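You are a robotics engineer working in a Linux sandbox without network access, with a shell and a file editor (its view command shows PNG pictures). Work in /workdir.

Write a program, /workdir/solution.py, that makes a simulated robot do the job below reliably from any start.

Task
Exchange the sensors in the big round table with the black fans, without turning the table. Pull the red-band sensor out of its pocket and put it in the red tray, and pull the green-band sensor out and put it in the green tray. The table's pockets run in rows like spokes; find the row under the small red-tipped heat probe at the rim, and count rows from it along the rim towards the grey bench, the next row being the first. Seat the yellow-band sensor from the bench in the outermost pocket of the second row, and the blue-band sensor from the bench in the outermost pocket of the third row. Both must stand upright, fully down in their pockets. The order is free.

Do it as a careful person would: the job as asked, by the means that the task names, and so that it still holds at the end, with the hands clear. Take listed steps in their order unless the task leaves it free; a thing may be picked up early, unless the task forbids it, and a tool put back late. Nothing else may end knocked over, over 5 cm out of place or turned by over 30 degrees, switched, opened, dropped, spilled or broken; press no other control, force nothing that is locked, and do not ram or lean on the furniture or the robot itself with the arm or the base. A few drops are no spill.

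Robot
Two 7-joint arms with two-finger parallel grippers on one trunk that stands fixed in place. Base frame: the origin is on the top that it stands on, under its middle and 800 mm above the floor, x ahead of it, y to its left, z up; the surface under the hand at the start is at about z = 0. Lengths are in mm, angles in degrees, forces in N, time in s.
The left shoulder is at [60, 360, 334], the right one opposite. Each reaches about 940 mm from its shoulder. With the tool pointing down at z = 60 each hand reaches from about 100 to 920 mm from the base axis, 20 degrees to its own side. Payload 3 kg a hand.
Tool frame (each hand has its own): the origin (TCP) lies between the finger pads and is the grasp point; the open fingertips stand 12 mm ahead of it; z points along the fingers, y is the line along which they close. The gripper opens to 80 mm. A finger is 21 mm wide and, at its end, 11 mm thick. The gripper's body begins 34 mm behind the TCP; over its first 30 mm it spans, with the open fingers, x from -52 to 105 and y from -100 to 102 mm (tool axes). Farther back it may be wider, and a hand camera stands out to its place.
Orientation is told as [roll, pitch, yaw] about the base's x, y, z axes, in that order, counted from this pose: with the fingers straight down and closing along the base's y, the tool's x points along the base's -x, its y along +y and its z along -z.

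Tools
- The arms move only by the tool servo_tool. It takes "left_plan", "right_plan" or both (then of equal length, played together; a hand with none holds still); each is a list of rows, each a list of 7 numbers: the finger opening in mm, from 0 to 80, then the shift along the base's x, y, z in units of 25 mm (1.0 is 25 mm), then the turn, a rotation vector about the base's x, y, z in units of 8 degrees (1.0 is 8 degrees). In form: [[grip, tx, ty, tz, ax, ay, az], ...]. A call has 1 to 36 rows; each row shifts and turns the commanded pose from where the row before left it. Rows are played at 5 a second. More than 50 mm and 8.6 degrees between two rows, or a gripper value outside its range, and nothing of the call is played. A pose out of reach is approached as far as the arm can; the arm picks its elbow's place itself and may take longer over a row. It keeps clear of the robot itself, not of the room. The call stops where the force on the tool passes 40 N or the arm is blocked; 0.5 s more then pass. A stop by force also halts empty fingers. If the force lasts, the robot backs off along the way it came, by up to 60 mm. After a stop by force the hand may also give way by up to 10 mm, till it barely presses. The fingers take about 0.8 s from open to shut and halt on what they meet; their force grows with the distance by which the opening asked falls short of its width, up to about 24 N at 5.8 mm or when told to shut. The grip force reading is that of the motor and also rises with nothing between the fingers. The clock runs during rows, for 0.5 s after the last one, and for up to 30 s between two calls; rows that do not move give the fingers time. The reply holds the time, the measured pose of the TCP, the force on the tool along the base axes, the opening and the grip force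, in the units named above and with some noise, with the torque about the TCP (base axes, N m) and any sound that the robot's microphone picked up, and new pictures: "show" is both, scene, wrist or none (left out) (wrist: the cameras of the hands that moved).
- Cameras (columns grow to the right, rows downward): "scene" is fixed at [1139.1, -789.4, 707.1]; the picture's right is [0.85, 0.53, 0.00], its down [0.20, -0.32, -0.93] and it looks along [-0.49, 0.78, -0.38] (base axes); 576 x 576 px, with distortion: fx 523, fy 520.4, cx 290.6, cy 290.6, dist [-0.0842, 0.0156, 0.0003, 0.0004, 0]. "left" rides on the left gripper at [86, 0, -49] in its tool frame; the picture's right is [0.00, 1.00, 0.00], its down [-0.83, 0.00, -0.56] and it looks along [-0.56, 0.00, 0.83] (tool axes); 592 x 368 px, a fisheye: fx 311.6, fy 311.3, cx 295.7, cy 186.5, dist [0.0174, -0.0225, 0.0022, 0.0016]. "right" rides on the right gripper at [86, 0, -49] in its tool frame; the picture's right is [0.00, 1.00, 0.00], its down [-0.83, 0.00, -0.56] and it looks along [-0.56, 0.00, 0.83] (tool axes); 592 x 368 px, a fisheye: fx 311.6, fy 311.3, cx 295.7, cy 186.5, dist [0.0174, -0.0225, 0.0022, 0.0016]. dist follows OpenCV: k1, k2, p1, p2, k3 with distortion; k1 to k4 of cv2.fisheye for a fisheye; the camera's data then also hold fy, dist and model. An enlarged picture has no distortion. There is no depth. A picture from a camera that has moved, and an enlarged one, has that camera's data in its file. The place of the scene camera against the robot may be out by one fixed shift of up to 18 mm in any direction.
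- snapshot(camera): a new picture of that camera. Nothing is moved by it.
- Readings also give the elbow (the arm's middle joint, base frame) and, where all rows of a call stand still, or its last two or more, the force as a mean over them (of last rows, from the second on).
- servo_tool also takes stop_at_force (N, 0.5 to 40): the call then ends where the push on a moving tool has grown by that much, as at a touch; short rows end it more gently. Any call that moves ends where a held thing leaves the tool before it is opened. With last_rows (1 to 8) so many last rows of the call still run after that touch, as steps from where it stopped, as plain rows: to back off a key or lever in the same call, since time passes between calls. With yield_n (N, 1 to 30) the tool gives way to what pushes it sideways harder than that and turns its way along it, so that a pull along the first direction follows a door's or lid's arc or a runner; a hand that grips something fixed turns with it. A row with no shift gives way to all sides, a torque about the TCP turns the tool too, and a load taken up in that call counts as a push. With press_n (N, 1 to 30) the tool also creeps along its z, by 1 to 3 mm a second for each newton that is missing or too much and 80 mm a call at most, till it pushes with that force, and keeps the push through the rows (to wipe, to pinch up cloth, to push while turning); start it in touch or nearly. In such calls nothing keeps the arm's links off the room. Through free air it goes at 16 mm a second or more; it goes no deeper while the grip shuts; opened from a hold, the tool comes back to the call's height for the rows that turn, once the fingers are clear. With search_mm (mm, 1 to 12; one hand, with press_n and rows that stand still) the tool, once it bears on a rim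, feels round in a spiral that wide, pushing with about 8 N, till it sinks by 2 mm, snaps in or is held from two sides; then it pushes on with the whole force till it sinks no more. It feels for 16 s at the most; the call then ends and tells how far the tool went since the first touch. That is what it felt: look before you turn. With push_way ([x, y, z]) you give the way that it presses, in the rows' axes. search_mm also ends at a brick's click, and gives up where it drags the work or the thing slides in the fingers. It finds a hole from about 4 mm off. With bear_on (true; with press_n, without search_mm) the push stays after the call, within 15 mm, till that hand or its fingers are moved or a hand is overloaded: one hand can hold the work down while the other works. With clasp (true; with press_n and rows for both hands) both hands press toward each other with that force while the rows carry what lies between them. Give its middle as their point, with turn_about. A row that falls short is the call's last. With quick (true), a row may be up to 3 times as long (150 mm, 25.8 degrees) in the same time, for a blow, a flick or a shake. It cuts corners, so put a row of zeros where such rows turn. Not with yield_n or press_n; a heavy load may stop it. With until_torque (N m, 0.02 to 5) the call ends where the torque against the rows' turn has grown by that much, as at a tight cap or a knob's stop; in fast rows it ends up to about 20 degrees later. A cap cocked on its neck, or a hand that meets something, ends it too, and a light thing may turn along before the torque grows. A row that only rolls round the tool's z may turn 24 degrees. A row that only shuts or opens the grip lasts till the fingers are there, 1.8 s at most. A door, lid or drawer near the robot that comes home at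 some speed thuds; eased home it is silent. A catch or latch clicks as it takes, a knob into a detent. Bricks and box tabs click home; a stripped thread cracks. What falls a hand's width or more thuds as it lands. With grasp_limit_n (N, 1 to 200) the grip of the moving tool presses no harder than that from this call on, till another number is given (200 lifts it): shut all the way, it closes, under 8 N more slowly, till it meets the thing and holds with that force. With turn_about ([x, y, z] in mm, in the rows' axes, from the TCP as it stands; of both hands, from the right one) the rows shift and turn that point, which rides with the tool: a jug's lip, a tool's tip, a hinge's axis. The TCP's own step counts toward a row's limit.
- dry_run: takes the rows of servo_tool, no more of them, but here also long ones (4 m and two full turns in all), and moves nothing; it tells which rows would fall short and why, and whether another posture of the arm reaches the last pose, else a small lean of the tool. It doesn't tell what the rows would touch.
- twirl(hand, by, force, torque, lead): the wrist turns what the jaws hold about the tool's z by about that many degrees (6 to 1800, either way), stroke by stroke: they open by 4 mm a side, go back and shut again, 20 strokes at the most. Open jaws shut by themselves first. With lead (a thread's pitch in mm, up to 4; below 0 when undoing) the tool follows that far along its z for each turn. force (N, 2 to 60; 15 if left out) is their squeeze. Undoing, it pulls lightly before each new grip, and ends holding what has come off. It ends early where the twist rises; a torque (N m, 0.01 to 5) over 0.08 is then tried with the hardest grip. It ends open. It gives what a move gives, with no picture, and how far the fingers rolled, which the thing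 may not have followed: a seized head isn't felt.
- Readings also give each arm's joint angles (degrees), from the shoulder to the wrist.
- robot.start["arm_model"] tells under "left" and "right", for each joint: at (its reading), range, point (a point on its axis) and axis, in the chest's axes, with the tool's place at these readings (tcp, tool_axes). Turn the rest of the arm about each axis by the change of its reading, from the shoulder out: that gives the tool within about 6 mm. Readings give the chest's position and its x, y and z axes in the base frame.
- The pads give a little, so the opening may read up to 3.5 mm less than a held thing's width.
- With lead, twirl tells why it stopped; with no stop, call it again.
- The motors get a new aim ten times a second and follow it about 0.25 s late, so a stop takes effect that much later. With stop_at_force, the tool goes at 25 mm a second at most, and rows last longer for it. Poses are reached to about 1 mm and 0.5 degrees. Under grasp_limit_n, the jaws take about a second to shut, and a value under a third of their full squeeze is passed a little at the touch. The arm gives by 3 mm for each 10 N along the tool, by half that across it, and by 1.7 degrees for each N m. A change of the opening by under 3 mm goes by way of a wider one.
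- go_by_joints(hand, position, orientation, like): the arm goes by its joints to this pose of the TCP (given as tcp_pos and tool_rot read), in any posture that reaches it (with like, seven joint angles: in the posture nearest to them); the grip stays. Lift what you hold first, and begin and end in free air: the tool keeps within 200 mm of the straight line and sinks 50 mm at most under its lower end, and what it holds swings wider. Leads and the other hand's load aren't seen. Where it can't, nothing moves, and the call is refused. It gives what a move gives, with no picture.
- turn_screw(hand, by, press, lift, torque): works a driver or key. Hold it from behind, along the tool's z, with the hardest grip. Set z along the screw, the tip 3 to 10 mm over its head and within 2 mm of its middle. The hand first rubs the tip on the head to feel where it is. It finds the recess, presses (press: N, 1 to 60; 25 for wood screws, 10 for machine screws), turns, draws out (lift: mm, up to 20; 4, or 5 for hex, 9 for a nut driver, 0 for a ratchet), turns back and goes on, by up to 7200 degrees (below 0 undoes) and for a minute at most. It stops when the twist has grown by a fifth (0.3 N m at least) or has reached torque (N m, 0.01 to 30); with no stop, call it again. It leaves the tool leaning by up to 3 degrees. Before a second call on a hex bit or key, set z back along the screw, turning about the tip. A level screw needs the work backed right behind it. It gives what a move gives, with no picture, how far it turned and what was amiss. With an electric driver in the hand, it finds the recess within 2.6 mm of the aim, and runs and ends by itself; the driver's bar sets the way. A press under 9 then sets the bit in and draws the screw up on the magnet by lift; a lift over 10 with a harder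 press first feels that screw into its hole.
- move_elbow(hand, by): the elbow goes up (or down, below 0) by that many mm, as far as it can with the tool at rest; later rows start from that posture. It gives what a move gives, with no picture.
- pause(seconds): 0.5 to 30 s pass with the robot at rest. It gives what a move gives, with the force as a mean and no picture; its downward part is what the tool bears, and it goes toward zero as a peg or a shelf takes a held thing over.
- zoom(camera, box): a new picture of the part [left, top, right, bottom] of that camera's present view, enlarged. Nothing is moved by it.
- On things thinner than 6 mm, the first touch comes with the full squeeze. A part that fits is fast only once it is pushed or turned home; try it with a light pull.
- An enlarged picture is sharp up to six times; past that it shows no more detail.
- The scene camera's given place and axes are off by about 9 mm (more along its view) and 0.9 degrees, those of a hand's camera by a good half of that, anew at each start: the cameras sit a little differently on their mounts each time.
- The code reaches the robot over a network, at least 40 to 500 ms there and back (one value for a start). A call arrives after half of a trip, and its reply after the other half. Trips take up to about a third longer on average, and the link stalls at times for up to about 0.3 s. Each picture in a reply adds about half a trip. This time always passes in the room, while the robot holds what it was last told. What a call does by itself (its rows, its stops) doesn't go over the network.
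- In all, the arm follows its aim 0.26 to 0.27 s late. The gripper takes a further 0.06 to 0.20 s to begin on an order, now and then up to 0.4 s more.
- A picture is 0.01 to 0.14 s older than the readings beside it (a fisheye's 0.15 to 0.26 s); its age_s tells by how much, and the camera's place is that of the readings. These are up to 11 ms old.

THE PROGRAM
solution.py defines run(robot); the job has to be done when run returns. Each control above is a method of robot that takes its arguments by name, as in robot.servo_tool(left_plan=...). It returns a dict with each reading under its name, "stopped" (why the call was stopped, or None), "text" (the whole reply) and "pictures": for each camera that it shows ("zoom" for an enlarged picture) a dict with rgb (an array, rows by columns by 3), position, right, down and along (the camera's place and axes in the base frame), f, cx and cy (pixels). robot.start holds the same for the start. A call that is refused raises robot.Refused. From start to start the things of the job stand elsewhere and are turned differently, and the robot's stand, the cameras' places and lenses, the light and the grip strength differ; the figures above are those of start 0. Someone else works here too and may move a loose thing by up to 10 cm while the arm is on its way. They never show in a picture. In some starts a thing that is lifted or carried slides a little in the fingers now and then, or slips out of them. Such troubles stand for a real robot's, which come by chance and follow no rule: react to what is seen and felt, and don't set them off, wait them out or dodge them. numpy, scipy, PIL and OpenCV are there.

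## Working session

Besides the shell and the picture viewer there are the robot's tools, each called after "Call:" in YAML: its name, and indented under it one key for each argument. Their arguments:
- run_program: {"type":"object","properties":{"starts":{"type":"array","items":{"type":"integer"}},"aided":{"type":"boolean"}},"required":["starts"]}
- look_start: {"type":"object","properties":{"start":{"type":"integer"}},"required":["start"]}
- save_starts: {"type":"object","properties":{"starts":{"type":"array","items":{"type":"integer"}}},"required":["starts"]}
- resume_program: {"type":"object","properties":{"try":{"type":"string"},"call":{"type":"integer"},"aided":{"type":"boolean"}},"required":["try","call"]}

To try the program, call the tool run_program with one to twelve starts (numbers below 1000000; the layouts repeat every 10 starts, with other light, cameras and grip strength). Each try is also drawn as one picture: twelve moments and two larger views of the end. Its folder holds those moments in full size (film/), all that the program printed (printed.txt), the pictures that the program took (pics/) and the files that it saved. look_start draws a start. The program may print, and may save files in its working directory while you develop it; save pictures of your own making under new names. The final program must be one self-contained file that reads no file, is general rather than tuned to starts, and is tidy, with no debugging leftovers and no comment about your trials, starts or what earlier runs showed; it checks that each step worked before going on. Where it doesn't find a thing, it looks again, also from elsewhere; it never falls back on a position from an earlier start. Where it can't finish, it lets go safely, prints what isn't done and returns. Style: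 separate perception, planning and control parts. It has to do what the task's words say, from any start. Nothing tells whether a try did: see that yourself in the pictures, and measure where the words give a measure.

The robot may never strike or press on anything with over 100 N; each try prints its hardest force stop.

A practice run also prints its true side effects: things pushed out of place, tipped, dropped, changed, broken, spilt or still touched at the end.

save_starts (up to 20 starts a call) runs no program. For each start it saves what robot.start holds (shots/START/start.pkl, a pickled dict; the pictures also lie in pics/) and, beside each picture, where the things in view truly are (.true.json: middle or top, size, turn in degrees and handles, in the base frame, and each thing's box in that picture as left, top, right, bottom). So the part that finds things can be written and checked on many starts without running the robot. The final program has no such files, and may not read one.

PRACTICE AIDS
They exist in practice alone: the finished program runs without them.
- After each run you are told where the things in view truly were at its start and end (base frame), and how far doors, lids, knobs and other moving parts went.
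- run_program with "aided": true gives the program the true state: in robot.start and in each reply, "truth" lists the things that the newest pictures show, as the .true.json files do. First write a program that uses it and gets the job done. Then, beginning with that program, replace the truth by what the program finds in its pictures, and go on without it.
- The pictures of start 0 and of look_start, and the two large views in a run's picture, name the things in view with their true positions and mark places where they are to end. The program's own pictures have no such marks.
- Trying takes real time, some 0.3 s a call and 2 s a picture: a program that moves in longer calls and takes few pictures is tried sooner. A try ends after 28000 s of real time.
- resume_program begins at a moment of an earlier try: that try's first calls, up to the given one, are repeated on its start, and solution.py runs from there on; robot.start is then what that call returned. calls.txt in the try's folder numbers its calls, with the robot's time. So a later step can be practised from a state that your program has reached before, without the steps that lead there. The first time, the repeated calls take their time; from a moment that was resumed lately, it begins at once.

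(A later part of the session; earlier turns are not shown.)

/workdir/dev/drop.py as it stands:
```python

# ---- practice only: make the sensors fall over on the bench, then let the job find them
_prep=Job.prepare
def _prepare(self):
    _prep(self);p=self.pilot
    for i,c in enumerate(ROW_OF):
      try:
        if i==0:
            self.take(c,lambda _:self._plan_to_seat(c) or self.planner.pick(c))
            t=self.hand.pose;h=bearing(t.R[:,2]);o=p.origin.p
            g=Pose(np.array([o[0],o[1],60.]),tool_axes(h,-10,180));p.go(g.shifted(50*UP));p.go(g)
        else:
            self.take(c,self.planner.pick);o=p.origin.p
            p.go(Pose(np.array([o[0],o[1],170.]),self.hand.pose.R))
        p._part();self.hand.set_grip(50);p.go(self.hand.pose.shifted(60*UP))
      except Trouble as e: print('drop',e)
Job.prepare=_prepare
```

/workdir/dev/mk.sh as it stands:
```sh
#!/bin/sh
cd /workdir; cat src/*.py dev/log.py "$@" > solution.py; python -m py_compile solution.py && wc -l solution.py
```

```bash
cd /workdir && cat src/00_head.py src/30_control.py
```

```text
"""Exchange the sensors in the round table.

The left arm does the work with its own camera; the right arm is parked.
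Parts: geometry, perception, planning, control, and the job itself.
Lengths are in mm, angles in degrees, all in the robot's base frame.
"""
import contextlib
import copy
import functools
import itertools
from dataclasses import dataclass

import cv2
import numpy as np
from scipy import ndimage, signal
from scipy.optimize import least_squares
from scipy.spatial.transform import Rotation

# The job: the sensors that go to the tray of their colour, and the row from the probe for each new one.
TRAY_OF = ("red", "green")
ROW_OF = {"yellow": 2, "blue": 3}

# A sensor. Its frame: origin under its foot, x along its wide side, z up.
SENSOR_HALF = np.array([14.0, 5.5])
SENSOR_HEIGHT = 36.0
MOUTH_HALF = (8.97, 3.27)       # opening of the white connector on top
SHELL_HALF = (10.5, 4.8)        # outside of that connector
MOUTH_DEPTH = 6.0
BAND_HEIGHT = 26.4

# The round table.
TABLE_Z, TABLE_RADIUS = 120.0, 531.5
BAR_HEIGHT, BAR_HALF_WIDTH, BAR_END = 12.0, 18.6, 518.0
ROW_PITCH, OUTER_POCKET, POCKET_PITCH = 10.0, 500.0, 22.2
POCKET_HALF = (16.6, 8.15)      # at the top of the chamfer
POCKET_DEPTH = 8.0
SEAT_Z = TABLE_Z + BAR_HEIGHT - POCKET_DEPTH
SCREW_PLACE, SCREW_RADIUS = 512.8, 3.15
PROBE_RADIUS, PROBE_HEIGHT, PROBE_TOP = 551.0, 31.5, 78.0
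FAN_RADIUS, FAN_HEIGHTS = 479.0, (52.0, 109.0)

# A tray.
TRAY_HALF, TRAY_HEIGHT, TRAY_FLOOR = np.array([55.0, 40.0]), 30.0, 2.5

UP = np.array([0.0, 0.0, 1.0])
TOOL_DOWN = np.diag([-1.0, 1.0, -1.0])


class Trouble(Exception):
    """A step has not worked."""


class DeadEnd(Trouble):
    """A step can't work as things stand."""


# =============================================================== geometry

def unit(angle):
    """Level direction(s) at an angle from the x axis."""
    a = np.radians(angle)
    return np.stack([np.cos(a), np.sin(a), np.zeros_like(a)], -1)


def bearing(vector):
    return np.degrees(np.arctan2(vector[..., 1], vector[..., 0]))


def wrap(angle, period=360.0):
    return (angle + period / 2) % period - period / 2


def normalized(vectors):
    return vectors / (np.linalg.norm(vectors, axis=-1, keepdims=True) + 1e-12)


def turn(rotvec):
    return Rotation.from_rotvec(rotvec, degrees=True).as_matrix()


def rotvec_of(matrix):
    return Rotation.from_matrix(matrix).as_rotvec(degrees=True)


def tool_axes(heading, lean=0.0, spin=0.0):
    """Fingers leaning towards a heading; spin 180 puts the camera on top."""
    return turn(heading * UP) @ turn([0, -lean, 0]) @ TOOL_DOWN @ turn(spin * UP)


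@dataclass
class Pose:
    p: np.ndarray
    R: np.ndarray

    @staticmethod
    def upright(point, yaw):
        return Pose(np.array(point, float), turn(yaw * UP))

    def __matmul__(self, other):
        return Pose(self.place(other.p), self.R @ other.R)

    def place(self, points):
        return np.asarray(points, float) @ self.R.T + self.p

    def inverse(self):
        return Pose(-self.R.T @ self.p, self.R.T)

    def shifted(self, shift):
        return Pose(self.p + shift, self.R)

    def nudged(self, change):
        """Shifted and turned in its own axes by six numbers."""
        return self @ Pose(np.asarray(change[:3], float), turn(change[3:6]))

    def gap_to(self, other):
        return other.p - self.p, rotvec_of(other.R @ self.R.T)

    def near(self, other, distance, angle, period=360.0):
        shift, twist = self.gap_to(other)
        return np.linalg.norm(shift) < distance and abs(wrap(np.linalg.norm(twist), period)) < angle

    @property
    def yaw(self):
        return float(bearing(self.R[:, 0]))

    @property
    def tilt(self):
        return float(np.degrees(np.arccos(np.clip(self.R[2, 2], -1, 1))))


def tool_lean(tool):
    return 180 - tool.tilt


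def both_ways(pose):
    """A sensor looks the same when turned half round."""
    return pose, pose.nudged([0, 0, 0, 0, 0, 180])


def facing(pose, other):
    """That of a sensor's two equal poses which is turned like another."""
    return max(both_ways(pose), key=lambda way: way.R[:, 0] @ other.R[:, 0])


def box_points(low, high, spacing=7.0):
    """Points on the surface of a box."""
    axes = [np.linspace(a, b, int(np.ceil((b - a) / spacing)) + 1) for a, b in zip(low, high)]
    points = np.stack(np.meshgrid(*axes), -1).reshape(-1, 3)
    return points[(np.isclose(points, low) | np.isclose(points, high)).any(1)]


@functools.lru_cache
def finger_points(opening):
    """Outline of both fingers in the tool frame."""
    y = opening / 2
    one = np.vstack([box_points([-10, y, -6], [10, y + 14, 12], 5),
                     box_points([-11, y + 5, -20], [11, y + 22, -6]),
                     box_points([-11, y + 5, -34], [11, y + 27, -20])])
    return np.vstack([one, one * [1, -1, 1]])



# ================================================================ control

class Hand:
    """One arm with its gripper and camera."""

    def __init__(self, robot, side):
        self.robot, self.side = robot, side
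        self.reading = robot.start
        self.arm = Arm(robot.start, side)
        self.camera = HandCamera()
        self.aim, self.grip = self.pose, 80.0
        self.wide = self._view(robot.start, side)
        self.camera_mount = self.pose.inverse() @ self.wide.told

    def _read(self, name):
        return np.array(self.reading[f"{self.side}_{name}"], float)

    @property
    def pose(self):
        axes = Rotation.from_euler("xyz", self._read("tool_rot"), degrees=True).as_matrix()
        return Pose(self._read("tcp_pos"), axes @ TOOL_DOWN)

    @property
    def joints(self):
        return self._read("joint angles")

    @property
    def opening(self):
        return float(self._read("gripper_width"))

    def _note(self, reply, aim):
        """Take in the reply to a move; tells whether the move got to its aim."""
        self.reading, self.wide = reply, None
        arrived = not reply["stopped"] and self.pose.near(aim, 4.0, 3.0)
        self.aim = aim if arrived else self.pose
        return arrived

    def line(self, goal, step=20.0, touch=None):
        """Move straight to a pose, or till a touch of so many newtons; tells whether it got there."""
        shift, twist = self.aim.gap_to(goal)
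        count = int(max(np.linalg.norm(shift) / step, np.linalg.norm(twist) / 5)) + 1
        row = [self.grip, *(shift / 25 / count).tolist(), *(twist / 8 / count).tolist()]
        rows = [row] * count + [[self.grip] + [0.0] * 6]
        options = {"stop_at_force": touch} if touch else {}
        for first in range(0, len(rows), 36):
            reply = self.robot.servo_tool(**{f"{self.side}_plan": rows[first:first + 36]}, **options)
            if reply["stopped"]:
                break
        return self._note(reply, goal)

    def swing(self, joints, splits=2):
        """Go to a posture by the joints, in stages if the whole way is refused; tells whether it got there."""
        goal = self.arm.pose(joints)
        angles = Rotation.from_matrix(goal.R @ TOOL_DOWN).as_euler("xyz", degrees=True)
        try:
            reply = self.robot.go_by_joints(hand=self.side, position=goal.p.tolist(), orientation=angles.tolist(),
                                            like=joints.tolist())
        except self.robot.Refused:
            halfway = (self.joints + joints) / 2
            return splits > 0 and self.swing(halfway, splits - 1) and self.swing(joints, splits - 1)
        return self._note(reply, goal)

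    def set_grip(self, opening):
        self.grip = float(opening)
        self._note(self.robot.servo_tool(**{f"{self.side}_plan": [[self.grip] + [0.0] * 6] * 4}), self.aim)

    def look(self):
        """The wide view from where the hand is."""
        if self.wide is None:
            self.wide = self._view(self.robot.snapshot(camera=self.side), self.side)
        return self.wide

    def look_at(self, point, radius):
        """An enlarged view of what lies within a radius of a point; None if that is out of sight."""
        wide = self.look()
        if not wide.sees(point, 12):
            return None
        half = np.clip(1.15 * radius * wide.f[0] / np.linalg.norm(point - wide.pose.p), 42, 150)
        middle = np.clip(wide.project(point), half, wide.size - half)
        box = np.r_[middle - half, middle + half].round().astype(int).tolist()
        return self._view(self.robot.zoom(camera=self.side, box=box), "zoom")

    def _view(self, reply, name):
        return View(reply["pictures"][name], self.camera, self.pose, self.opening)


class Pilot:
    """Moves a hand through the room, and minds what it holds."""

    def __init__(self, hand, planner):
        self.hand, self.planner, self.world = hand, planner, planner.world
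        self.held = None        # colour of the sensor in the fingers
        self.load = None        # its pose in the tool frame
        self.origin = None      # its pose before it was picked up

    @property
    def loose(self):
        """The opening that lets go of the held sensor."""
        return round(self.hand.opening) + FINGER_PLAY - 1

    def _check(self, arrived=True):
        """Raise if a move has lost the sensor or has not got to its end."""
        why = self.hand.reading["stopped"]
        if self.held and why:
            self.hand.set_grip(0)
        if self.held and self.hand.opening < 6:
            self._part()
            raise Trouble("the sensor slipped out of the fingers")
        if not arrived:
            raise Trouble(f"the arm was stopped: {why}") if why else DeadEnd("the arm can't get to its place")

    def _part(self):
        place = self.hand.pose @ self.load
        self.world.last_seen[self.held] = place.p
        self.held = self.load = None
        return place

    def go(self, pose, step=20.0):
        self._check(self.hand.line(pose, step))

    def creep(self, pose, touch=6.0):
        """Go slowly to a pose; a touch on the way is a trouble."""
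        self._check(self.hand.line(pose, 5.0, touch))

    def lower(self, pose):
        """Go gently to a pose or till something is touched on the way."""
        self.hand.line(pose, 2.0, 2.5)
        self._check()

    def travel(self, joints, opening=None):
        """Go to a posture through free air and come to rest; there, empty fingers take an opening."""
        def route():
            return self.planner.route(self.hand.joints, joints, self.hand.opening, self.load)

        postures = route()
        if postures is None:
            self.back_off()
            postures = route()
        if postures is None:
            raise DeadEnd("no free way was found")
        for posture in postures:
            self._check(self.hand.swing(posture))
        self.hand.set_grip(self.hand.grip if self.held or opening is None else opening)
        self._check()

    def back_off(self):
        """Leave a tight place by the way with the most room, as far as that goes."""
        pose = self.hand.pose

        def room(shift):
            return sum(min(self.world.room(pose.shifted(t * shift), self.hand.opening, load=self.load), 25.0)
                       for t in (0.15, 0.3, 0.6, 1.0))

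        shifts = [60 * normalized(UP * share - pose.R[:, 2] * (1 - share)) for share in (0.5, 0.0, 1.0)]
        self.hand.line(pose.shifted(max(shifts, key=room)), 5.0, 12.0)
        self._check()

    def close_on(self, colour, grasp):
        """Shut the fingers; tells whether they hold a thing as wide as the sensor."""
        self.hand.set_grip(0)
        if abs(self.hand.opening - grasp.width) > 3.5:
            self.hand.set_grip(grasp.opening)
            return False
        self.held, self.load, self.origin = colour, grasp.tool.inverse(), self.world.sensors.pop(colour)
        return True

    def lift(self):
        way = Approach(self.hand.aim)
        self.creep(way.above, 15.0)
        self.go(way.hover, 10.0)

    def release(self):
        """Let go of the sensor where it is, and draw the fingers away from it."""
        way, colour, opening = Approach(self.hand.aim), self.held, self.loose
        self.world.sensors[colour] = self._part()
        self.hand.set_grip(opening)
        self.creep(way.behind)
        self.go(way.hover)

    def put(self, way):
        """From the hover pose, bring the sensor down till it touches and let go; tells whether it got low enough."""
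        self.creep(way.behind)
        self.lower(way.goal)
        if not self.hand.pose.near(way.goal, 14, 3):
            self.go(way.hover)
            return False
        self.release()
        return True
```

```bash
cd /workdir && cat src/40_job.py
```

```text
# ==================================================================== job

class Scout:
    """Takes the camera to where it is needed and keeps the world up to date."""

    # Places of the tool, with its heading, lean and spin, and shifts of them for further tours.
    BENCH_VIEWS = (((560, 420, 330), (10, -25, 0)), ((560, 80, 330), (0, -25, 0)),
                   ((480, 480, 330), (-80, -15, 0)), ((450, 130, 330), (-100, -15, 0)),
                   ((330, 150, 330), (-140, -22, 0)), ((420, 470, 330), (-175, -12, 0)),
                   ((540, 400, 300), (-20, 25, 180)), ((560, 110, 300), (-20, 30, 180)))
    TABLE_VIEWS = (((800, 240, 300), (20, 45, 180)), ((780, 380, 300), (20, 40, 180)),
                   ((750, 480, 300), (30, 40, 180)), ((790, 340, 300), (25, -5, 0)))
    SHIFTS = ((0, 0, 0), (-50, 90, 0), (30, -90, 0))

    def __init__(self, pilot):
        self.pilot, self.hand, self.planner, self.world = pilot, pilot.hand, pilot.planner, pilot.world

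    def _visit(self, postures):
        """Go to those of some postures to which there is a way; gives the view from each."""
        for joints in postures:
            try:
                self.pilot.travel(joints, 80)
            except DeadEnd:
                continue
            yield self.hand.look()

    def _tour(self, views, shift=(0, 0, 0)):
        poses = (Pose(np.add(place, shift, dtype=float), tool_axes(*angles)) for place, angles in views)
        return self._visit(joints for joints in map(self.planner.posture, poses) if joints is not None)

    def views_of(self, point, distance, count=3):
        """Bring the camera over a point, from a different side each time."""
        postures = self.planner.viewpoints(point, distance, self.hand.camera_mount, self.hand.joints)
        return itertools.islice(self._visit(postures), count)

    def _sightings(self, level, reach):
        """The standing sensors on a level that show from here."""
        wide = self.hand.look()
        grid = Grid.around(wide.on_level(wide.centre, level + SENSOR_HEIGHT), reach, 1.0)
        found = []
        for _, spot in spot_connectors(wide, grid, level, 0.25, 3):
            if self.world.table is None or self.world.level_under(spot.p) == level:
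                view = self.hand.look_at(spot.p + 30 * UP, 35)
                sighting = view and standing_sensor(view, spot.p)
                if sighting and sighting.colour:
                    found.append(sighting)
        return found

    def _note_trays(self, view):
        seen = {colour: pose for colour in TRAY_OF if (pose := find_tray(view, colour))}
        self.world.trays.update(seen)
        return seen

    def survey(self):
        """Look over the bench and the table, set the camera right by the sensors, and find everything."""
        world, sightings, bench, table = self.world, [], [], []
        for shift in self.SHIFTS:
            if len(world.trays) < len(TRAY_OF) or not set(ROW_OF) <= set(world.sensors):
                for view in self._tour(self.BENCH_VIEWS, shift):
                    bench.append(view)
                    sightings += self._sightings(0.0, 380)
            if not world.table or not set(TRAY_OF) <= set(world.sensors):
                for view in self._tour(self.TABLE_VIEWS, shift):
                    table.append(view)
                    sightings += self._sightings(SEAT_Z, 380)
            for colour, pose in calibrate(sightings, self.hand.camera).items():
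                world.note_sensor(colour, pose)
            world.table = find_table(table) if table else None
            for view in bench:
                self._note_trays(view)
            if world.table and len(world.trays) == len(TRAY_OF) and len(world.sensors) == len(BAND_RGB):
                break
        if not (world.table and bench):
            raise Trouble("the table and its probe were not found")
        eyes = np.array([view.pose.p for view in bench])
        grid = Grid(eyes.min(0) - 350, eyes.max(0) + 300, 3.0)
        world.set_fixtures(grid, fixture_heights(bench, grid))

    def glance(self, *levels):
        """Take note of the trays and the standing sensors that show from here; gives those sensors' colours."""
        self._note_trays(self.hand.look())
        seen = [s for level in levels for s in self._sightings(level, 260) if s.colour != self.pilot.held]
        for sighting in seen:
            self.world.note_sensor(sighting.colour, sighting.pose)
        return [sighting.colour for sighting in seen]

    def confirm(self, colour):
        """Look closely at a sensor where it was last seen; tells whether it is there."""
        known = self.world.sensors.get(colour)
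        view = known and self.hand.look_at(known.place([0, 0, 26]), 35)
        if not view:
            return False
        if known.tilt > 45:
            pose = lying_sensor(view, band_top(known), colour)
        else:
            seen = standing_sensor(view, known.p)
            same = seen and (seen.colour == colour if seen.colour else np.linalg.norm(seen.pose.p - known.p) < 6)
            pose = same and seen.pose
        if pose:
            self.world.note_sensor(colour, pose)
        return bool(pose)

    def _find_by_band(self, colour, earlier):
        """Look closely where this view and an earlier one show a band's colour; tells whether the sensor is there."""
        for place in band_places(self.hand.look(), earlier, colour)[:3]:
            view = self.hand.look_at(place, 38)
            seen = view and standing_sensor(view, place - BAND_HEIGHT * UP)
            pose = seen.pose if seen and seen.colour == colour else view and lying_sensor(view, place, colour)
            if pose:
                self.world.note_sensor(colour, pose)
                return True
        return False

    def find_sensor(self, colour):
        """Look for a sensor that is not where it was: near there first, then everywhere."""
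        last, earlier = self.world.last_seen.get(colour, self.world.bench), []
        near = self.views_of(np.r_[last[:2], self.world.level_under(last)], 260, 4)
        for view in itertools.chain(near, self._tour(self.BENCH_VIEWS + self.TABLE_VIEWS)):
            if colour in self.glance(0.0, SEAT_Z) or self._find_by_band(colour, earlier[-3:]):
                return
            earlier.append(view)
        raise DeadEnd("the sensor was not found")

    def find_tray(self, colour):
        """Make sure of a tray's place: from here, or from over its last place, or else from everywhere."""
        last = self.world.trays[colour].p if colour in self.world.trays else self.world.bench
        for view in itertools.chain([self.hand.look()], self.views_of(last, 300, 2), self.views_of(last, 430),
                                    self._tour(self.BENCH_VIEWS)):
            if colour in self._note_trays(view):
                return
        raise DeadEnd("its tray was not found")

    def pocket(self, expected):
        """The seat in a pocket as it shows from here, or None."""
        view = self.hand.look_at(expected.p + POCKET_DEPTH * UP, 36)
        return view and find_pocket(view, expected)

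    def find_pocket(self, expected):
        for _ in self.views_of(expected.p + POCKET_DEPTH * UP, 170):
            if seat := self.pocket(expected):
                return seat
        raise DeadEnd("its pocket was not found")

    def check_load(self):
        """Measure how the sensor lies in the fingers, unless a fan hides it."""
        expected = self.hand.pose @ self.pilot.load
        view = self.hand.look_at(expected.place([0, 0, 30]), 30)
        pose = view and held_sensor(view, expected, self.pilot.held)
        if pose:
            self.pilot.load = self.hand.pose.inverse() @ pose
        return bool(pose)

    def is_in_tray(self, colour):
        """Whether the tray of a colour is seen to hold its sensor."""
        self.find_tray(colour)
        for view in itertools.chain([self.hand.look()], self.views_of(self.world.trays[colour].p, 260, 2)):
            tray = self.world.trays[colour]
            close = view.steepness(tray.p) > 0.55 and self.hand.look_at(tray.p, 70)
            if close and tray_holds(close, tray, colour):
                return True
        return False

    def is_seated(self, colour, seat):
        """Whether a sensor is seen to stand on the floor of its pocket."""
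        for view in itertools.chain([self.hand.look()], self.views_of(seat.p + SENSOR_HEIGHT * UP, 170)):
            if np.linalg.norm(view.pose.p - seat.p) < 260 and self.confirm(colour):
                off = (self.pocket(seat) or seat).inverse() @ self.world.sensors[colour]
                if np.abs(off.p).max() < 2.8 and abs(wrap(off.yaw, 180)) < 12:
                    return True
        return False


class Job:
    """The steps of the exchange, each checked and tried anew if it has not worked."""

    ROUNDS, TRIES = 3, 4

    def __init__(self, robot):
        self.hand, self.idle_hand = Hand(robot, "left"), Hand(robot, "right")
        self.world = World(self.hand.arm.shoulder)
        self.planner = Planner(self.hand.arm, self.world)
        self.pilot = Pilot(self.hand, self.planner)
        self.scout = Scout(self.pilot)
        self.home = self.hand.joints
        self.seats, self.done = {}, set()

    def work(self):
        if not self.attempt("survey", self.prepare):
            return
        for _ in range(self.ROUNDS):
            for colour in [*TRAY_OF, *sorted(ROW_OF, key=self._room_to_take, reverse=True)]:
                step = self.put_in_tray if colour in TRAY_OF else self.seat
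                if colour not in self.done and self.attempt(f"{colour}-band sensor", step, colour):
                    self.done.add(colour)
                if self.pilot.held and not self.attempt("letting go", self.let_go):
                    return
            self.attempt("last look", self.review)
            if len(self.done) == len(TRAY_OF) + len(ROW_OF):
                return

    def finish(self):
        """Clear the hand and tell what is not done."""
        if self.pilot.held:
            self.attempt("letting go", self.let_go)
        self.attempt("parking", self.pilot.travel, self.home)
        for colour in [*TRAY_OF, *ROW_OF]:
            goal = "in its tray" if colour in TRAY_OF else f"seated in row {ROW_OF[colour]}"
            print(f"{'Done' if colour in self.done else 'NOT DONE'}: {colour}-band sensor {goal}.")

    def attempt(self, name, step, *arguments):
        """Try a step a few times, backing off after each trouble; tells whether it has worked."""
        for _ in range(self.TRIES):
            try:
                step(*arguments)
                return True
            except Trouble as trouble:
                print(f"{name}: {trouble}")
                with contextlib.suppress(Trouble):
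                    self.pilot.back_off()
                if isinstance(trouble, DeadEnd):
                    break
        return False

    def prepare(self):
        self.idle_hand.line(Pose(self.idle_hand.arm.shoulder + [340, -60, 50], tool_axes(0)), 35.0)
        self.scout.survey()
        for colour, count in ROW_OF.items():
            self.seats[colour] = self.world.table.pocket(self.world.table.row_towards(self.world.bench, count))

    def review(self):
        """Look again at all that counts as done."""
        for colour in [*ROW_OF, *TRAY_OF]:
            if colour in self.done and not self._in_place(colour):
                self.done.remove(colour)
                self.world.sensors.pop(colour, None)

    def _in_place(self, colour):
        return self.scout.is_in_tray(colour) if colour in TRAY_OF else self.scout.is_seated(colour, self.seats[colour])

    def _plan_to_seat(self, colour):
        return self.planner.pick_to_seat(colour, self.seats[colour], self.world.sensors[colour])

    def _room_to_take(self, colour):
        choice = colour in self.world.sensors and colour not in self.done and self._plan_to_seat(colour)
        return min(choice[1].room, self.planner.PLENTY) if choice else 0.0

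    def take(self, colour, plan):
        """Pick a sensor up; plan gives the grasp and the approach for its present place."""
        world, pilot, scout = self.world, self.pilot, self.scout
        for _ in range(5):
            if colour not in world.sensors:
                scout.find_sensor(colour)
            planned, choice = world.sensors[colour], plan(colour)
            if choice is None:
                del world.sensors[colour]
                raise DeadEnd("there is no room to take hold of it")
            grasp, way = choice
            pilot.travel(way.joints, grasp.opening)
            scout.glance(world.level_under(planned.p))
            if not scout.confirm(colour):
                del world.sensors[colour]
                continue
            way = Approach(world.sensors[colour] @ grasp.tool)
            if planned.near(world.sensors[colour], 8, 6) and world.room(way.goal, grasp.opening, colour) > 1:
                if self._reach_in(colour, grasp, way):
                    pilot.lift()
                    return
                pilot.creep(way.behind)
                pilot.go(way.hover)
        raise Trouble("it could not be picked up")

    def _reach_in(self, colour, grasp, way):
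        """From the hover pose to the shut fingers, looking again on the way."""
        planned = self.world.sensors[colour]
        self.pilot.creep(way.behind)
        if not (self.scout.confirm(colour) and planned.near(self.world.sensors[colour], 4, 4)):
            return False
        self.pilot.creep(self.world.sensors[colour] @ grasp.tool, 4.0)
        return self.pilot.close_on(colour, grasp)

    def put_in_tray(self, colour):
        if not self.pilot.held:
            if colour not in self.world.sensors and self._in_place(colour):
                return
            self.take(colour, self.planner.pick)
        self._lay_in(colour)
        if not self._in_place(colour):
            raise Trouble("it is not seen in its tray")

    def _lay_in(self, tray_colour):
        world, pilot, colour = self.world, self.pilot, self.pilot.held
        if tray_colour not in world.trays:
            self.scout.find_tray(tray_colour)
        for _ in range(4):
            tray = world.trays[tray_colour]
            way = self.planner.lay_in_tray(tray, pilot.load, pilot.loose)
            if way is None:
                raise DeadEnd("its tray can't be reached")
            pilot.travel(way.joints)
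            self.scout.find_tray(tray_colour)
            if tray.near(world.trays[tray_colour], 5, 6, 180):
                if not self.hand.pose.near(way.hover, 5, 5):
                    pilot.travel(way.joints)
                if pilot.put(way):
                    del world.sensors[colour]
                    return
        raise Trouble("it could not be laid in the tray")

    def seat(self, colour):
        pilot, scout, expected, seat = self.pilot, self.scout, self.seats[colour], None
        if not pilot.held:
            self.take(colour, lambda _: self._plan_to_seat(colour) or self.planner.pick(colour))
        for _ in range(5):
            scout.check_load()
            way = self.planner.stand(both_ways(expected), pilot.load, pilot.loose)
            if way is None:
                break
            pilot.travel(way.joints)
            seat = scout.pocket(expected) or seat
            if seat is None:
                seat = scout.find_pocket(expected)
            elif self._insert(seat):
                pilot.release()
                if not self._in_place(colour):
                    raise Trouble("it is not seen fully down in its pocket")
                return
        self.let_go()
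        raise Trouble("it has to be taken hold of in another way")

    def _insert(self, seat):
        """From the hover pose down into a pocket, feeling round it if need be; tells whether the floor is reached."""
        pilot, scout = self.pilot, self.scout
        scout.check_load()
        seat = facing(seat, self.hand.pose @ pilot.load)
        way = Approach(seat @ pilot.load.inverse())
        if not self.hand.pose.near(way.hover, 15, 12):
            return False
        pilot.creep(way.goal.shifted(20 * UP))
        scout.check_load()
        for offset in sorted(itertools.product((0, -1.7, 1.7), repeat=2), key=lambda xy: np.hypot(xy[0], 1.1 * xy[1])):
            aim = seat.nudged([*offset, 0, 0, 0, 0])
            way = Approach(aim @ pilot.load.inverse())
            pilot.creep(way.above, 3.0)
            pilot.lower(way.goal.shifted(-2.5 * UP))
            scout.check_load()
            if (self.hand.pose @ pilot.load).near(aim, 3.5, 6):
                return True
            pilot.creep(way.above, 15.0)
        pilot.go(way.hover, 10.0)
        return False

    def let_go(self):
        """Set the held sensor down: as it is best taken again, or where it came from, or else in a tray."""
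        pilot, colour = self.pilot, self.pilot.held
        if not colour:
            return
        way = colour in ROW_OF and self.planner.set_down(colour, self.seats[colour], pilot.origin, pilot.load, pilot.loose)
        way = way or self.planner.stand(both_ways(pilot.origin), pilot.load, pilot.loose)
        if way:
            pilot.travel(way.joints)
            self.scout.glance(self.world.level_under(way.goal.p))
            if not self.world.is_free(way.goal @ pilot.load):
                raise Trouble("the place to set it down is taken")
            if pilot.put(Approach(way.goal.shifted(-2 * UP))):
                return
        for tray_colour in list(self.world.trays):
            with contextlib.suppress(DeadEnd):
                self._lay_in(tray_colour)
                return
        raise DeadEnd("there is no place to set the sensor down")


def run(robot):
    job = Job(robot)
    try:
        job.work()
    except robot.Refused as refusal:
        print(f"A call was refused: {refusal}")
    job.finish()
```

```bash
cd /workdir && cat src/20_arm.py src/22_plan.py
```

```text
# =============================================================== planning

class Arm:
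    """Kinematics of one arm."""

    LEVER = 200.0  # mm that weigh as much as a radian
    WRIST_BEHIND, WRIST_ASIDE, REACH, LINK_RADIUS = 207.0, 88.0, 717.0, 55.0

    def __init__(self, start, side):
        model = start["arm_model"][side]
        chest = Pose(np.array(start["chest position"]), np.array(start["chest axes"]).T)
        self.at, self.limits = np.array(model["at"]), np.array(model["range"])
        self.points = chest.place(model["point"])
        self.axes = normalized(np.array(model["axis"]) @ chest.R.T)
        self.tool = chest @ Pose(np.array(model["tcp"]), Rotation.from_matrix(np.array(model["tool_axes"]).T).as_matrix())
        self.shoulder = self.points[0]

    def chain(self, joints):
        """The tool's pose, and a point and the axis of each joint."""
        turns = Rotation.from_rotvec(self.axes * (joints - self.at)[:, None], degrees=True).as_matrix()
        R, p, points, axes = np.eye(3), np.zeros(3), [], []
        for point, axis, own in zip(self.points, self.axes, turns):
            points.append(R @ point + p)
            axes.append(R @ axis)
            p, R = p + R @ (point - own @ point), R @ own
        return Pose(p, R) @ self.tool, np.array(points), np.array(axes)

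    def pose(self, joints):
        return self.chain(joints)[0]

    def slack(self, joints):
        """Degrees to the nearest joint limit."""
        return min((joints - self.limits[:, 0]).min(), (self.limits[:, 1] - joints).min())

    def solve(self, goal, joints, elbow=None, rounds=40):
        """Joints near the given ones that reach a pose, or None; elbow fixes the third joint."""
        joints = np.array(joints, float)
        for _ in range(rounds):
            pose, points, axes = self.chain(joints)
            shift, twist = pose.gap_to(goal)
            miss = np.r_[shift, self.LEVER * np.radians(twist)]
            jacobian = np.vstack([np.cross(axes, pose.p - points).T, self.LEVER * axes.T])
            if elbow is not None:
                miss = np.r_[miss, self.LEVER * np.radians(elbow - joints[2])]
                jacobian = np.vstack([jacobian, self.LEVER * np.eye(7)[2]])
            if np.linalg.norm(miss) < 0.2:
                return joints
            step = np.degrees(jacobian.T @ np.linalg.solve(jacobian @ jacobian.T + 16 * np.eye(len(miss)), miss))
            joints += step * min(1, 25 / np.abs(step).max())
        return None

    def within_reach(self, goal):
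        """A quick test of the wrist's distance from the shoulder."""
        wrist = goal.inverse().place(self.shoulder) + [0, 0, self.WRIST_BEHIND]
        return np.hypot(wrist[2], np.hypot(*wrist[:2]) - self.WRIST_ASIDE) < self.REACH

    def postures(self, goal):
        """Postures for a pose that are well inside the joints' ranges, those with the elbow on top first."""
        if not self.within_reach(goal):
            return
        middle = self.limits.mean(1)
        for elbow, wrist in itertools.product((0, -30, 30, -60, 60), (0, -70, 70)):
            seed = np.array([bearing(goal.p - self.shoulder) * self.axes[0, 2], 30, elbow, 110, wrist, 55, 0], float)
            seed[6] = bearing(self.pose(seed).R.T @ goal.R[:, 0]) * np.sign(self.axes[6] @ self.tool.R[:, 2])
            joints = self.solve(goal, seed, elbow, rounds=25)
            if joints is not None:
                joints = middle + wrap(joints - middle)
                if self.slack(joints) > 8 and joints[3] > 33:
                    yield joints

    def links(self, joints):
        """Points along the forearm and the wrist."""
        points = self.chain(joints)[1]
        return np.vstack([np.linspace(points[3], points[4], 9), np.linspace(points[4], points[6], 4)[1:-1]])

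    def follow(self, joints, goal):
        """The joints at the end of a straight move to a pose, or None if the arm can't make it."""
        start = self.pose(joints)
        shift, twist = start.gap_to(goal)
        count = int(max(np.linalg.norm(shift) / 12, np.linalg.norm(twist) / 6)) + 1
        for t in np.arange(1, count + 1) / count:
            joints = self.solve(Pose(start.p + t * shift, turn(t * twist) @ start.R), joints, rounds=15)
            if joints is None or self.slack(joints) < 3 or joints[3] < 30:
                return None
        return joints



def palm_points():
    """Outline of the gripper's body, its camera and the last link, in the tool frame."""
    camera = box_points([-13, -13, -13], [13, 13, 13]) @ turn([0, -34, 0]).T + [92, 0, -65]
    link = (45 * unit(np.arange(0, 360, 20.0)) + np.arange(-250, -105, 18.0)[:, None, None] * UP).reshape(-1, 3)
    return np.vstack([box_points([-18, -95, -42], [18, 95, -34], 9), box_points([-20, -103, -110], [20, 103, -42], 12),
                      box_points([-52, -14, -82], [-29, 14, -44]), camera, link])


PALM = palm_points()
FINGER_PLAY = 14.0      # by how much the open fingers stand wider than the sensor
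SENSOR_POINTS = box_points([*-SENSOR_HALF, 0], [*SENSOR_HALF, SENSOR_HEIGHT])


def support_of(sensor):
    """The point under the middle of a sensor on which it rests."""
    points = sensor.place(SENSOR_POINTS)
    return np.r_[points.mean(0)[:2], points[:, 2].min()]


def prism_distance(outline, z, low, high):
    """Distance from an upright prism, given the signed distance from its outline."""
    above = np.maximum(z - high, low - z)
    return np.hypot(np.maximum(outline, 0), np.maximum(above, 0)) + np.minimum(np.maximum(outline, above), 0)


def rod_distance(points, start, end, radius):
    share = np.clip((points - start) @ (end - start) / np.sum((end - start) ** 2), 0, 1)
    return np.linalg.norm(points - start - share[:, None] * (end - start), axis=1) - radius


class World:
    """What is known of the room, and how far points are from it."""

    LAYER = 6.0
    CLUTTER = 15.0      # height of the flat things on the bench that the gripper's body keeps above

    def __init__(self, shoulder):
        self.shoulder = shoulder
        self.table = None
        self.trays, self.sensors = {}, {}
        self.last_seen = {}     # where each sensor was last seen or let go
        self.spots = []         # places where the bench is known to be flat
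        self.grid = self.fixtures = None

    @property
    def bench(self):
        """A point in the middle of the things on the bench."""
        places = [pose.p for pose in [*self.trays.values(), *self.sensors.values()] if pose.p[2] < TABLE_Z / 2]
        return np.mean(places or [np.zeros(3)], 0) * [1, 1, 0]

    def level_under(self, point):
        return SEAT_Z if np.linalg.norm((point - self.table.centre)[:2]) < TABLE_RADIUS + 60 else 0.0

    def note_sensor(self, colour, pose):
        if pose.tilt < 45 and pose.p[2] < 4 and not any(np.linalg.norm(pose.p - spot) < 20 for spot in self.spots):
            self.spots.append(pose.p * [1, 1, 0])
        self.sensors[colour] = facing(pose, self.sensors.get(colour, pose))
        self.last_seen[colour] = pose.p

    def set_fixtures(self, grid, heights):
        levels = np.arange(0, 240, self.LAYER)
        free = (levels[:, None, None] > heights) | (heights == 0)
        free[0, 0, 0] = False
        self.grid = grid
        self.fixtures = ndimage.distance_transform_edt(free, sampling=[self.LAYER, grid.step, grid.step])

    def distance(self, points, skip=None):
        """Distances of points from everything but the bench top, the robot and one sensor."""
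        z = points[:, 2]
        found = [np.full(len(points), 200.0)]
        if self.fixtures is not None:
            cells = [np.maximum(z, 0) / self.LAYER, *self.grid.cells(points)]
            found.append(ndimage.map_coordinates(self.fixtures, cells, order=1, cval=200.0))
        if self.table:
            found += self._table_distances(points)
        for pose in self.trays.values():
            wall = np.abs(rounded_box_distance(pose.inverse().place(points)[:, :2], TRAY_HALF - 1.5, 4.0)) - 1.5
            found.append(prism_distance(wall, z, 0, TRAY_HEIGHT))
        for colour, pose in self.sensors.items():
            if colour != skip:
                local = pose.inverse().place(points)
                outline = rounded_box_distance(local[:, :2], SENSOR_HALF, 5.0)
                found.append(prism_distance(outline, local[:, 2], 0, SENSOR_HEIGHT))
        return np.min(found, 0)

    def _table_distances(self, points):
        table, probe = self.table, self.table.probe_row
        out = points - table.centre
        radius = np.hypot(out[:, 0], out[:, 1])
        if radius.min() > PROBE_RADIUS + 200:
            return []
        off_row = np.radians(np.abs(wrap(bearing(out) - probe, ROW_PITCH))) * radius
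        post = table.at(probe, TABLE_RADIUS, PROBE_HEIGHT), table.at(probe, TABLE_RADIUS, PROBE_TOP)
        return [prism_distance(radius - TABLE_RADIUS, out[:, 2], -TABLE_Z, 0),
                prism_distance(np.maximum(radius - BAR_END, off_row - BAR_HALF_WIDTH - 1), out[:, 2], 0, BAR_HEIGHT),
                prism_distance(radius - FAN_RADIUS, out[:, 2], *FAN_HEIGHTS),
                rod_distance(points, table.at(probe, BAR_END, PROBE_HEIGHT), table.at(probe, PROBE_RADIUS, PROBE_HEIGHT), 8),
                rod_distance(points, *post, 8),
                rod_distance(points, post[1], table.at(probe + 6, FAN_RADIUS, PROBE_TOP), 9)]

    def is_free(self, place):
        """Whether a sensor can be put at a pose without meeting a thing on the bench."""
        return place.p[2] > TABLE_Z / 2 or self.distance(place.place(SENSOR_POINTS)).min() > 5

    def room(self, tool, opening, skip=None, load=None, floor=0.0):
        """How much room the hand has at a pose; the fingers, being better known, are allowed closer."""
        fingers, palm = tool.place(finger_points(opening)), tool.place(PALM)
        if load is not None:
            fingers = np.vstack([fingers, (tool @ load).place(SENSOR_POINTS)])
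        points = np.vstack([fingers, palm])
        heights = np.r_[fingers[:, 2] - floor, palm[:, 2] - max(floor, self.CLUTTER)]
        distance = np.minimum(self.distance(points, skip), heights)
        for foot, radius in ((np.zeros(2), 55), (self.shoulder[:2], 95)):
            distance = np.minimum(distance, np.linalg.norm(points[:, :2] - foot, axis=1) - radius)
        return min(distance[:len(fingers)].min() * 2 + 2, distance[len(fingers):].min())


@dataclass
class Approach:
    """The way of the tool to a goal and back; joints is the posture at its hover pose."""
    goal: Pose
    joints: np.ndarray = None
    room: float = 0.0
    strain: float = 0.0

    @property
    def hover(self):
        return self.goal.shifted(25 * UP - 50 * self.goal.R[:, 2])

    @property
    def behind(self):
        return self.goal.shifted(-28 * self.goal.R[:, 2])

    @property
    def above(self):
        return self.goal.shifted((POCKET_DEPTH + 3) * UP)


@dataclass
class Grasp:
    tool: Pose          # in the sensor's frame
    width: float
    cost: float

    @property
    def opening(self):
        return self.width + FINGER_PLAY


def grasps(sensor, skews):
    """Ways to take hold of a sensor that stands or lies, across its ends or across its faces."""
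    upright, support = sensor.tilt < 45, support_of(sensor)[2]
    for side, skew, spin in itertools.product((90, -90, 0, 180), skews, (180, 0)):
        for lean in range(0, 71, 5) if upright else range(50, 131, 5):
            axes = tool_axes(side + skew, lean, spin)
            down = -(sensor.R @ axes)[2, 2]
            if down < 0.35 or (side % 180 == 0 and abs(skew) > 10):
                continue
            tool = Pose(np.array([0, 0, 28.0 if upright else 21.0]) - 4 * axes[:, 2], axes)
            lowest = (sensor @ tool).place(finger_points(30))[:, 2].min()
            tool = tool.shifted(-max(0, support + 1.5 - lowest) / down * axes[:, 2])
            yield Grasp(tool, 26.0 if side % 180 else 10.4, 0.2 * abs(skew) + (0 if side % 180 else 2) + (spin == 0))


class Planner:
    """Chooses grasps and ways that keep clear of the room."""

    LEAST, PLENTY = 3.0, 14.0   # room that must be there, and room beyond which more is no gain

    def __init__(self, arm, world):
        self.arm, self.world = arm, world

    def arm_room(self, joints):
        links = self.arm.links(joints)
        return min(self.world.distance(links).min(), links[:, 2].min() - self.world.CLUTTER) - self.arm.LINK_RADIUS

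    def posture(self, pose):
        return next((joints for joints in self.arm.postures(pose) if self.arm_room(joints) > self.PLENTY), None)

    def strain(self, joints):
        """How awkward a posture is."""
        return abs(joints[2]) / 12 + max(0, abs(joints[4]) - 80) / 12 + max(0, 22 - self.arm.slack(joints)) / 3

    def approach(self, goal, opening, skip=None):
        """The approach to a tool pose, or None if it is blocked or out of reach."""
        way = Approach(goal)
        way.room = min(self.world.room(pose, opening, skip) for pose in (goal, way.behind, way.above, way.hover))
        if way.room < self.LEAST:
            return None
        for joints in sorted(itertools.islice(self.arm.postures(goal), 5), key=self.strain):
            if self.arm_room(joints) > self.PLENTY:
                above = self.arm.follow(joints, way.above)
                way.joints = None if above is None else self.arm.follow(above, way.hover)
                if way.joints is not None:
                    way.strain = max(self.strain(joints), self.strain(way.joints))
                    return way
        return None

    def _best(self, options, skip=None):
        """The best of (cost, tool poses, opening, choice) options as (choice, first approach), or None."""
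        rated = []
        for cost, goals, opening, choice in options:
            if all(self.arm.within_reach(goal) for goal in goals):
                room = min(self.world.room(goal, opening, skip) for goal in goals)
                if room >= self.LEAST:
                    rated.append((cost - min(room, self.PLENTY), cost, goals, opening, choice))
        best, best_cost = None, np.inf
        for least_cost, cost, goals, opening, choice in sorted(rated, key=lambda option: option[0]):
            if least_cost > best_cost - 0.5:
                break
            ways = list(itertools.takewhile(bool, (self.approach(goal, opening, skip) for goal in goals)))
            if len(ways) == len(goals):
                cost += sum(way.strain for way in ways) - min(self.PLENTY, *(way.room for way in ways))
                if cost < best_cost:
                    best, best_cost = (choice, ways[0]), cost
        return best

    def pick(self, colour):
        """A (grasp, approach) for a sensor, or None."""
        sensor, options = self.world.sensors[colour], []
        skews, lean = (np.arange(-25, 26, 2.5), 50) if sensor.p[2] > TABLE_Z / 2 else ((0,), 0)
        for grasp in grasps(sensor, skews):
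            goal = sensor @ grasp.tool
            options.append((grasp.cost + 0.1 * abs(tool_lean(goal) - lean), [goal], grasp.opening, grasp))
        return self._best(options, colour)

    def pick_to_seat(self, colour, seat, sensor):
        """A (grasp, approach) with which a sensor can then be seated while the camera sees its mouth, or None."""
        options = []
        for grasp, place in itertools.product(grasps(sensor, (0,)), both_ways(seat)):
            lean, camera_on_top = tool_lean(grasp.tool), grasp.tool.R[2, 0] > 0
            if camera_on_top and 27 < lean < 97:
                goals = [sensor @ grasp.tool, place @ grasp.tool]
                options.append((grasp.cost + 0.3 * abs(lean - 43), goals, grasp.opening, grasp))
        return self._best(options, colour)

    def stand(self, places, load, opening):
        """The approach that brings the held sensor to one of some poses, or None."""
        best = self._best((0, [place @ load.inverse()], opening, None) for place in places)

    def set_down(self, colour, seat, origin, load, opening):
        """The approach that sets the held sensor down on the bench as it is best taken for its seat, or None."""
        rest, best, best_room = origin.shifted(-support_of(origin)), None, 0.0
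        for spot in sorted(self.world.spots, key=lambda spot: np.linalg.norm(spot - origin.p)):
            for place in filter(self.world.is_free, (Pose.upright(spot, yaw) @ rest for yaw in range(0, 360, 30))):
                if lies_on_end(place):      # let go aslant, it comes to lie on a face
                    way = self.stand([place.nudged([0, 0, 0, 0, 0, 33]).shifted(22 * UP)], load, opening)
                    room = way.room - way.strain if way else 0.0
                else:
                    way = self.stand([place], load, opening)
                    again = way and self.pick_to_seat(colour, seat, place)
                    room = min(way.room, again[1].room) - again[1].strain if again else 0.0
                if room > best_room:
                    best, best_room = way, room
            if best_room > 2 * self.LEAST:
                break
        return best

    def lay_in_tray(self, tray, load, opening):
        """The approach that lays the held sensor in a tray, in its middle if that can be reached, or None."""
        off_middle = [(x, y, 0) for x in (-24, 0, 24) for y in (-12, 0, 12) if x or y]
        for places, gaps in (([(0, 0, 0)], (1.5, 7)), (off_middle, (1.5, 7, 15))):
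            options = []
            for heading, lean in itertools.product(range(0, 360, 15), (-15, 0, 15, 30, 40)):
                tool = Pose(np.zeros(3), tool_axes(tray.yaw + heading, lean, 180))
                sensor = (tool @ load).place(SENSOR_POINTS)
                lowest = min(sensor[:, 2].min(), tool.place(finger_points(opening))[:, 2].min() - 1.5)
                for place, gap in itertools.product(tray.place(places), gaps):
                    goal = tool.shifted([*(place - 0.7 * sensor.mean(0))[:2], TRAY_FLOOR + gap - lowest])
                    cost = 0.3 * (sensor[:, 2].mean() - lowest) + 0.1 * abs(lean) + 0.7 * gap
                    options.append((cost, [goal], opening, None))
            if best := self._best(options):
                return best[1]
        return None

    def viewpoints(self, point, distance, camera, start):
        """Postures that show a point from above and from different sides, the handiest first."""
        options = []
        for heading, (lean, spin) in itertools.product(range(0, 360, 30), ((-15, 0), (50, 180), (18, 180))):
            axes = tool_axes(heading, lean, spin)
            sight = axes @ camera.R[:, 2]
            pose = Pose(point - distance * sight - axes @ camera.p, axes)
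            in_sight = self.world.distance(point - np.arange(50, distance, 8.0)[:, None] * sight).min() > 2
            joints = self.posture(pose) if in_sight and self.world.room(pose, 80) > 25 else None
            if joints is not None:
                options.append((np.abs(joints - start).max() / 20 + self.strain(joints), sight, joints))
        used = []
        for _, sight, joints in sorted(options, key=lambda option: option[0]):
            if all(np.linalg.norm(sight - other) > 0.3 for other in used):
                used.append(sight)
                yield joints

    def route(self, start, goal, opening, load=None):
        """Postures that lead from one posture to another through free air, or None."""
        def room(joints):
            hand = self.world.room(self.arm.pose(joints), opening, load=load, floor=SENSOR_HEIGHT)
            return min(hand, self.arm_room(joints))

        def clear(one, other):
            count = int(np.abs(other - one).max() / 2) + 2
            return all(room(joints) > wanted for joints in np.linspace(one, other, count)[1:-1])

        def raised(joints, height):
            pose = self.arm.pose(joints)
            inward = self.arm.shoulder - pose.p
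            inward = normalized(inward * [1, 1, 0]) * (np.linalg.norm(inward) > 600)
            return self.arm.follow(joints, pose.shifted(height * (UP + 0.8 * inward))) if height else joints

        wanted = min(25.0, room(start) - 2, room(goal) - 2)
        for rise, fall in sorted(itertools.product((0, 50, 110, 180), repeat=2), key=sum):
            way = [start, raised(start, rise), raised(goal, fall), goal]
            if all(joints is not None for joints in way) and all(clear(*leg) for leg in zip(way, way[1:])):
                return [other for one, other in zip(way, way[1:]) if other is not one]
        return None
```

```bash
cd /workdir && sh dev/mk.sh dev/drop.py
```

```text
1830 solution.py
```

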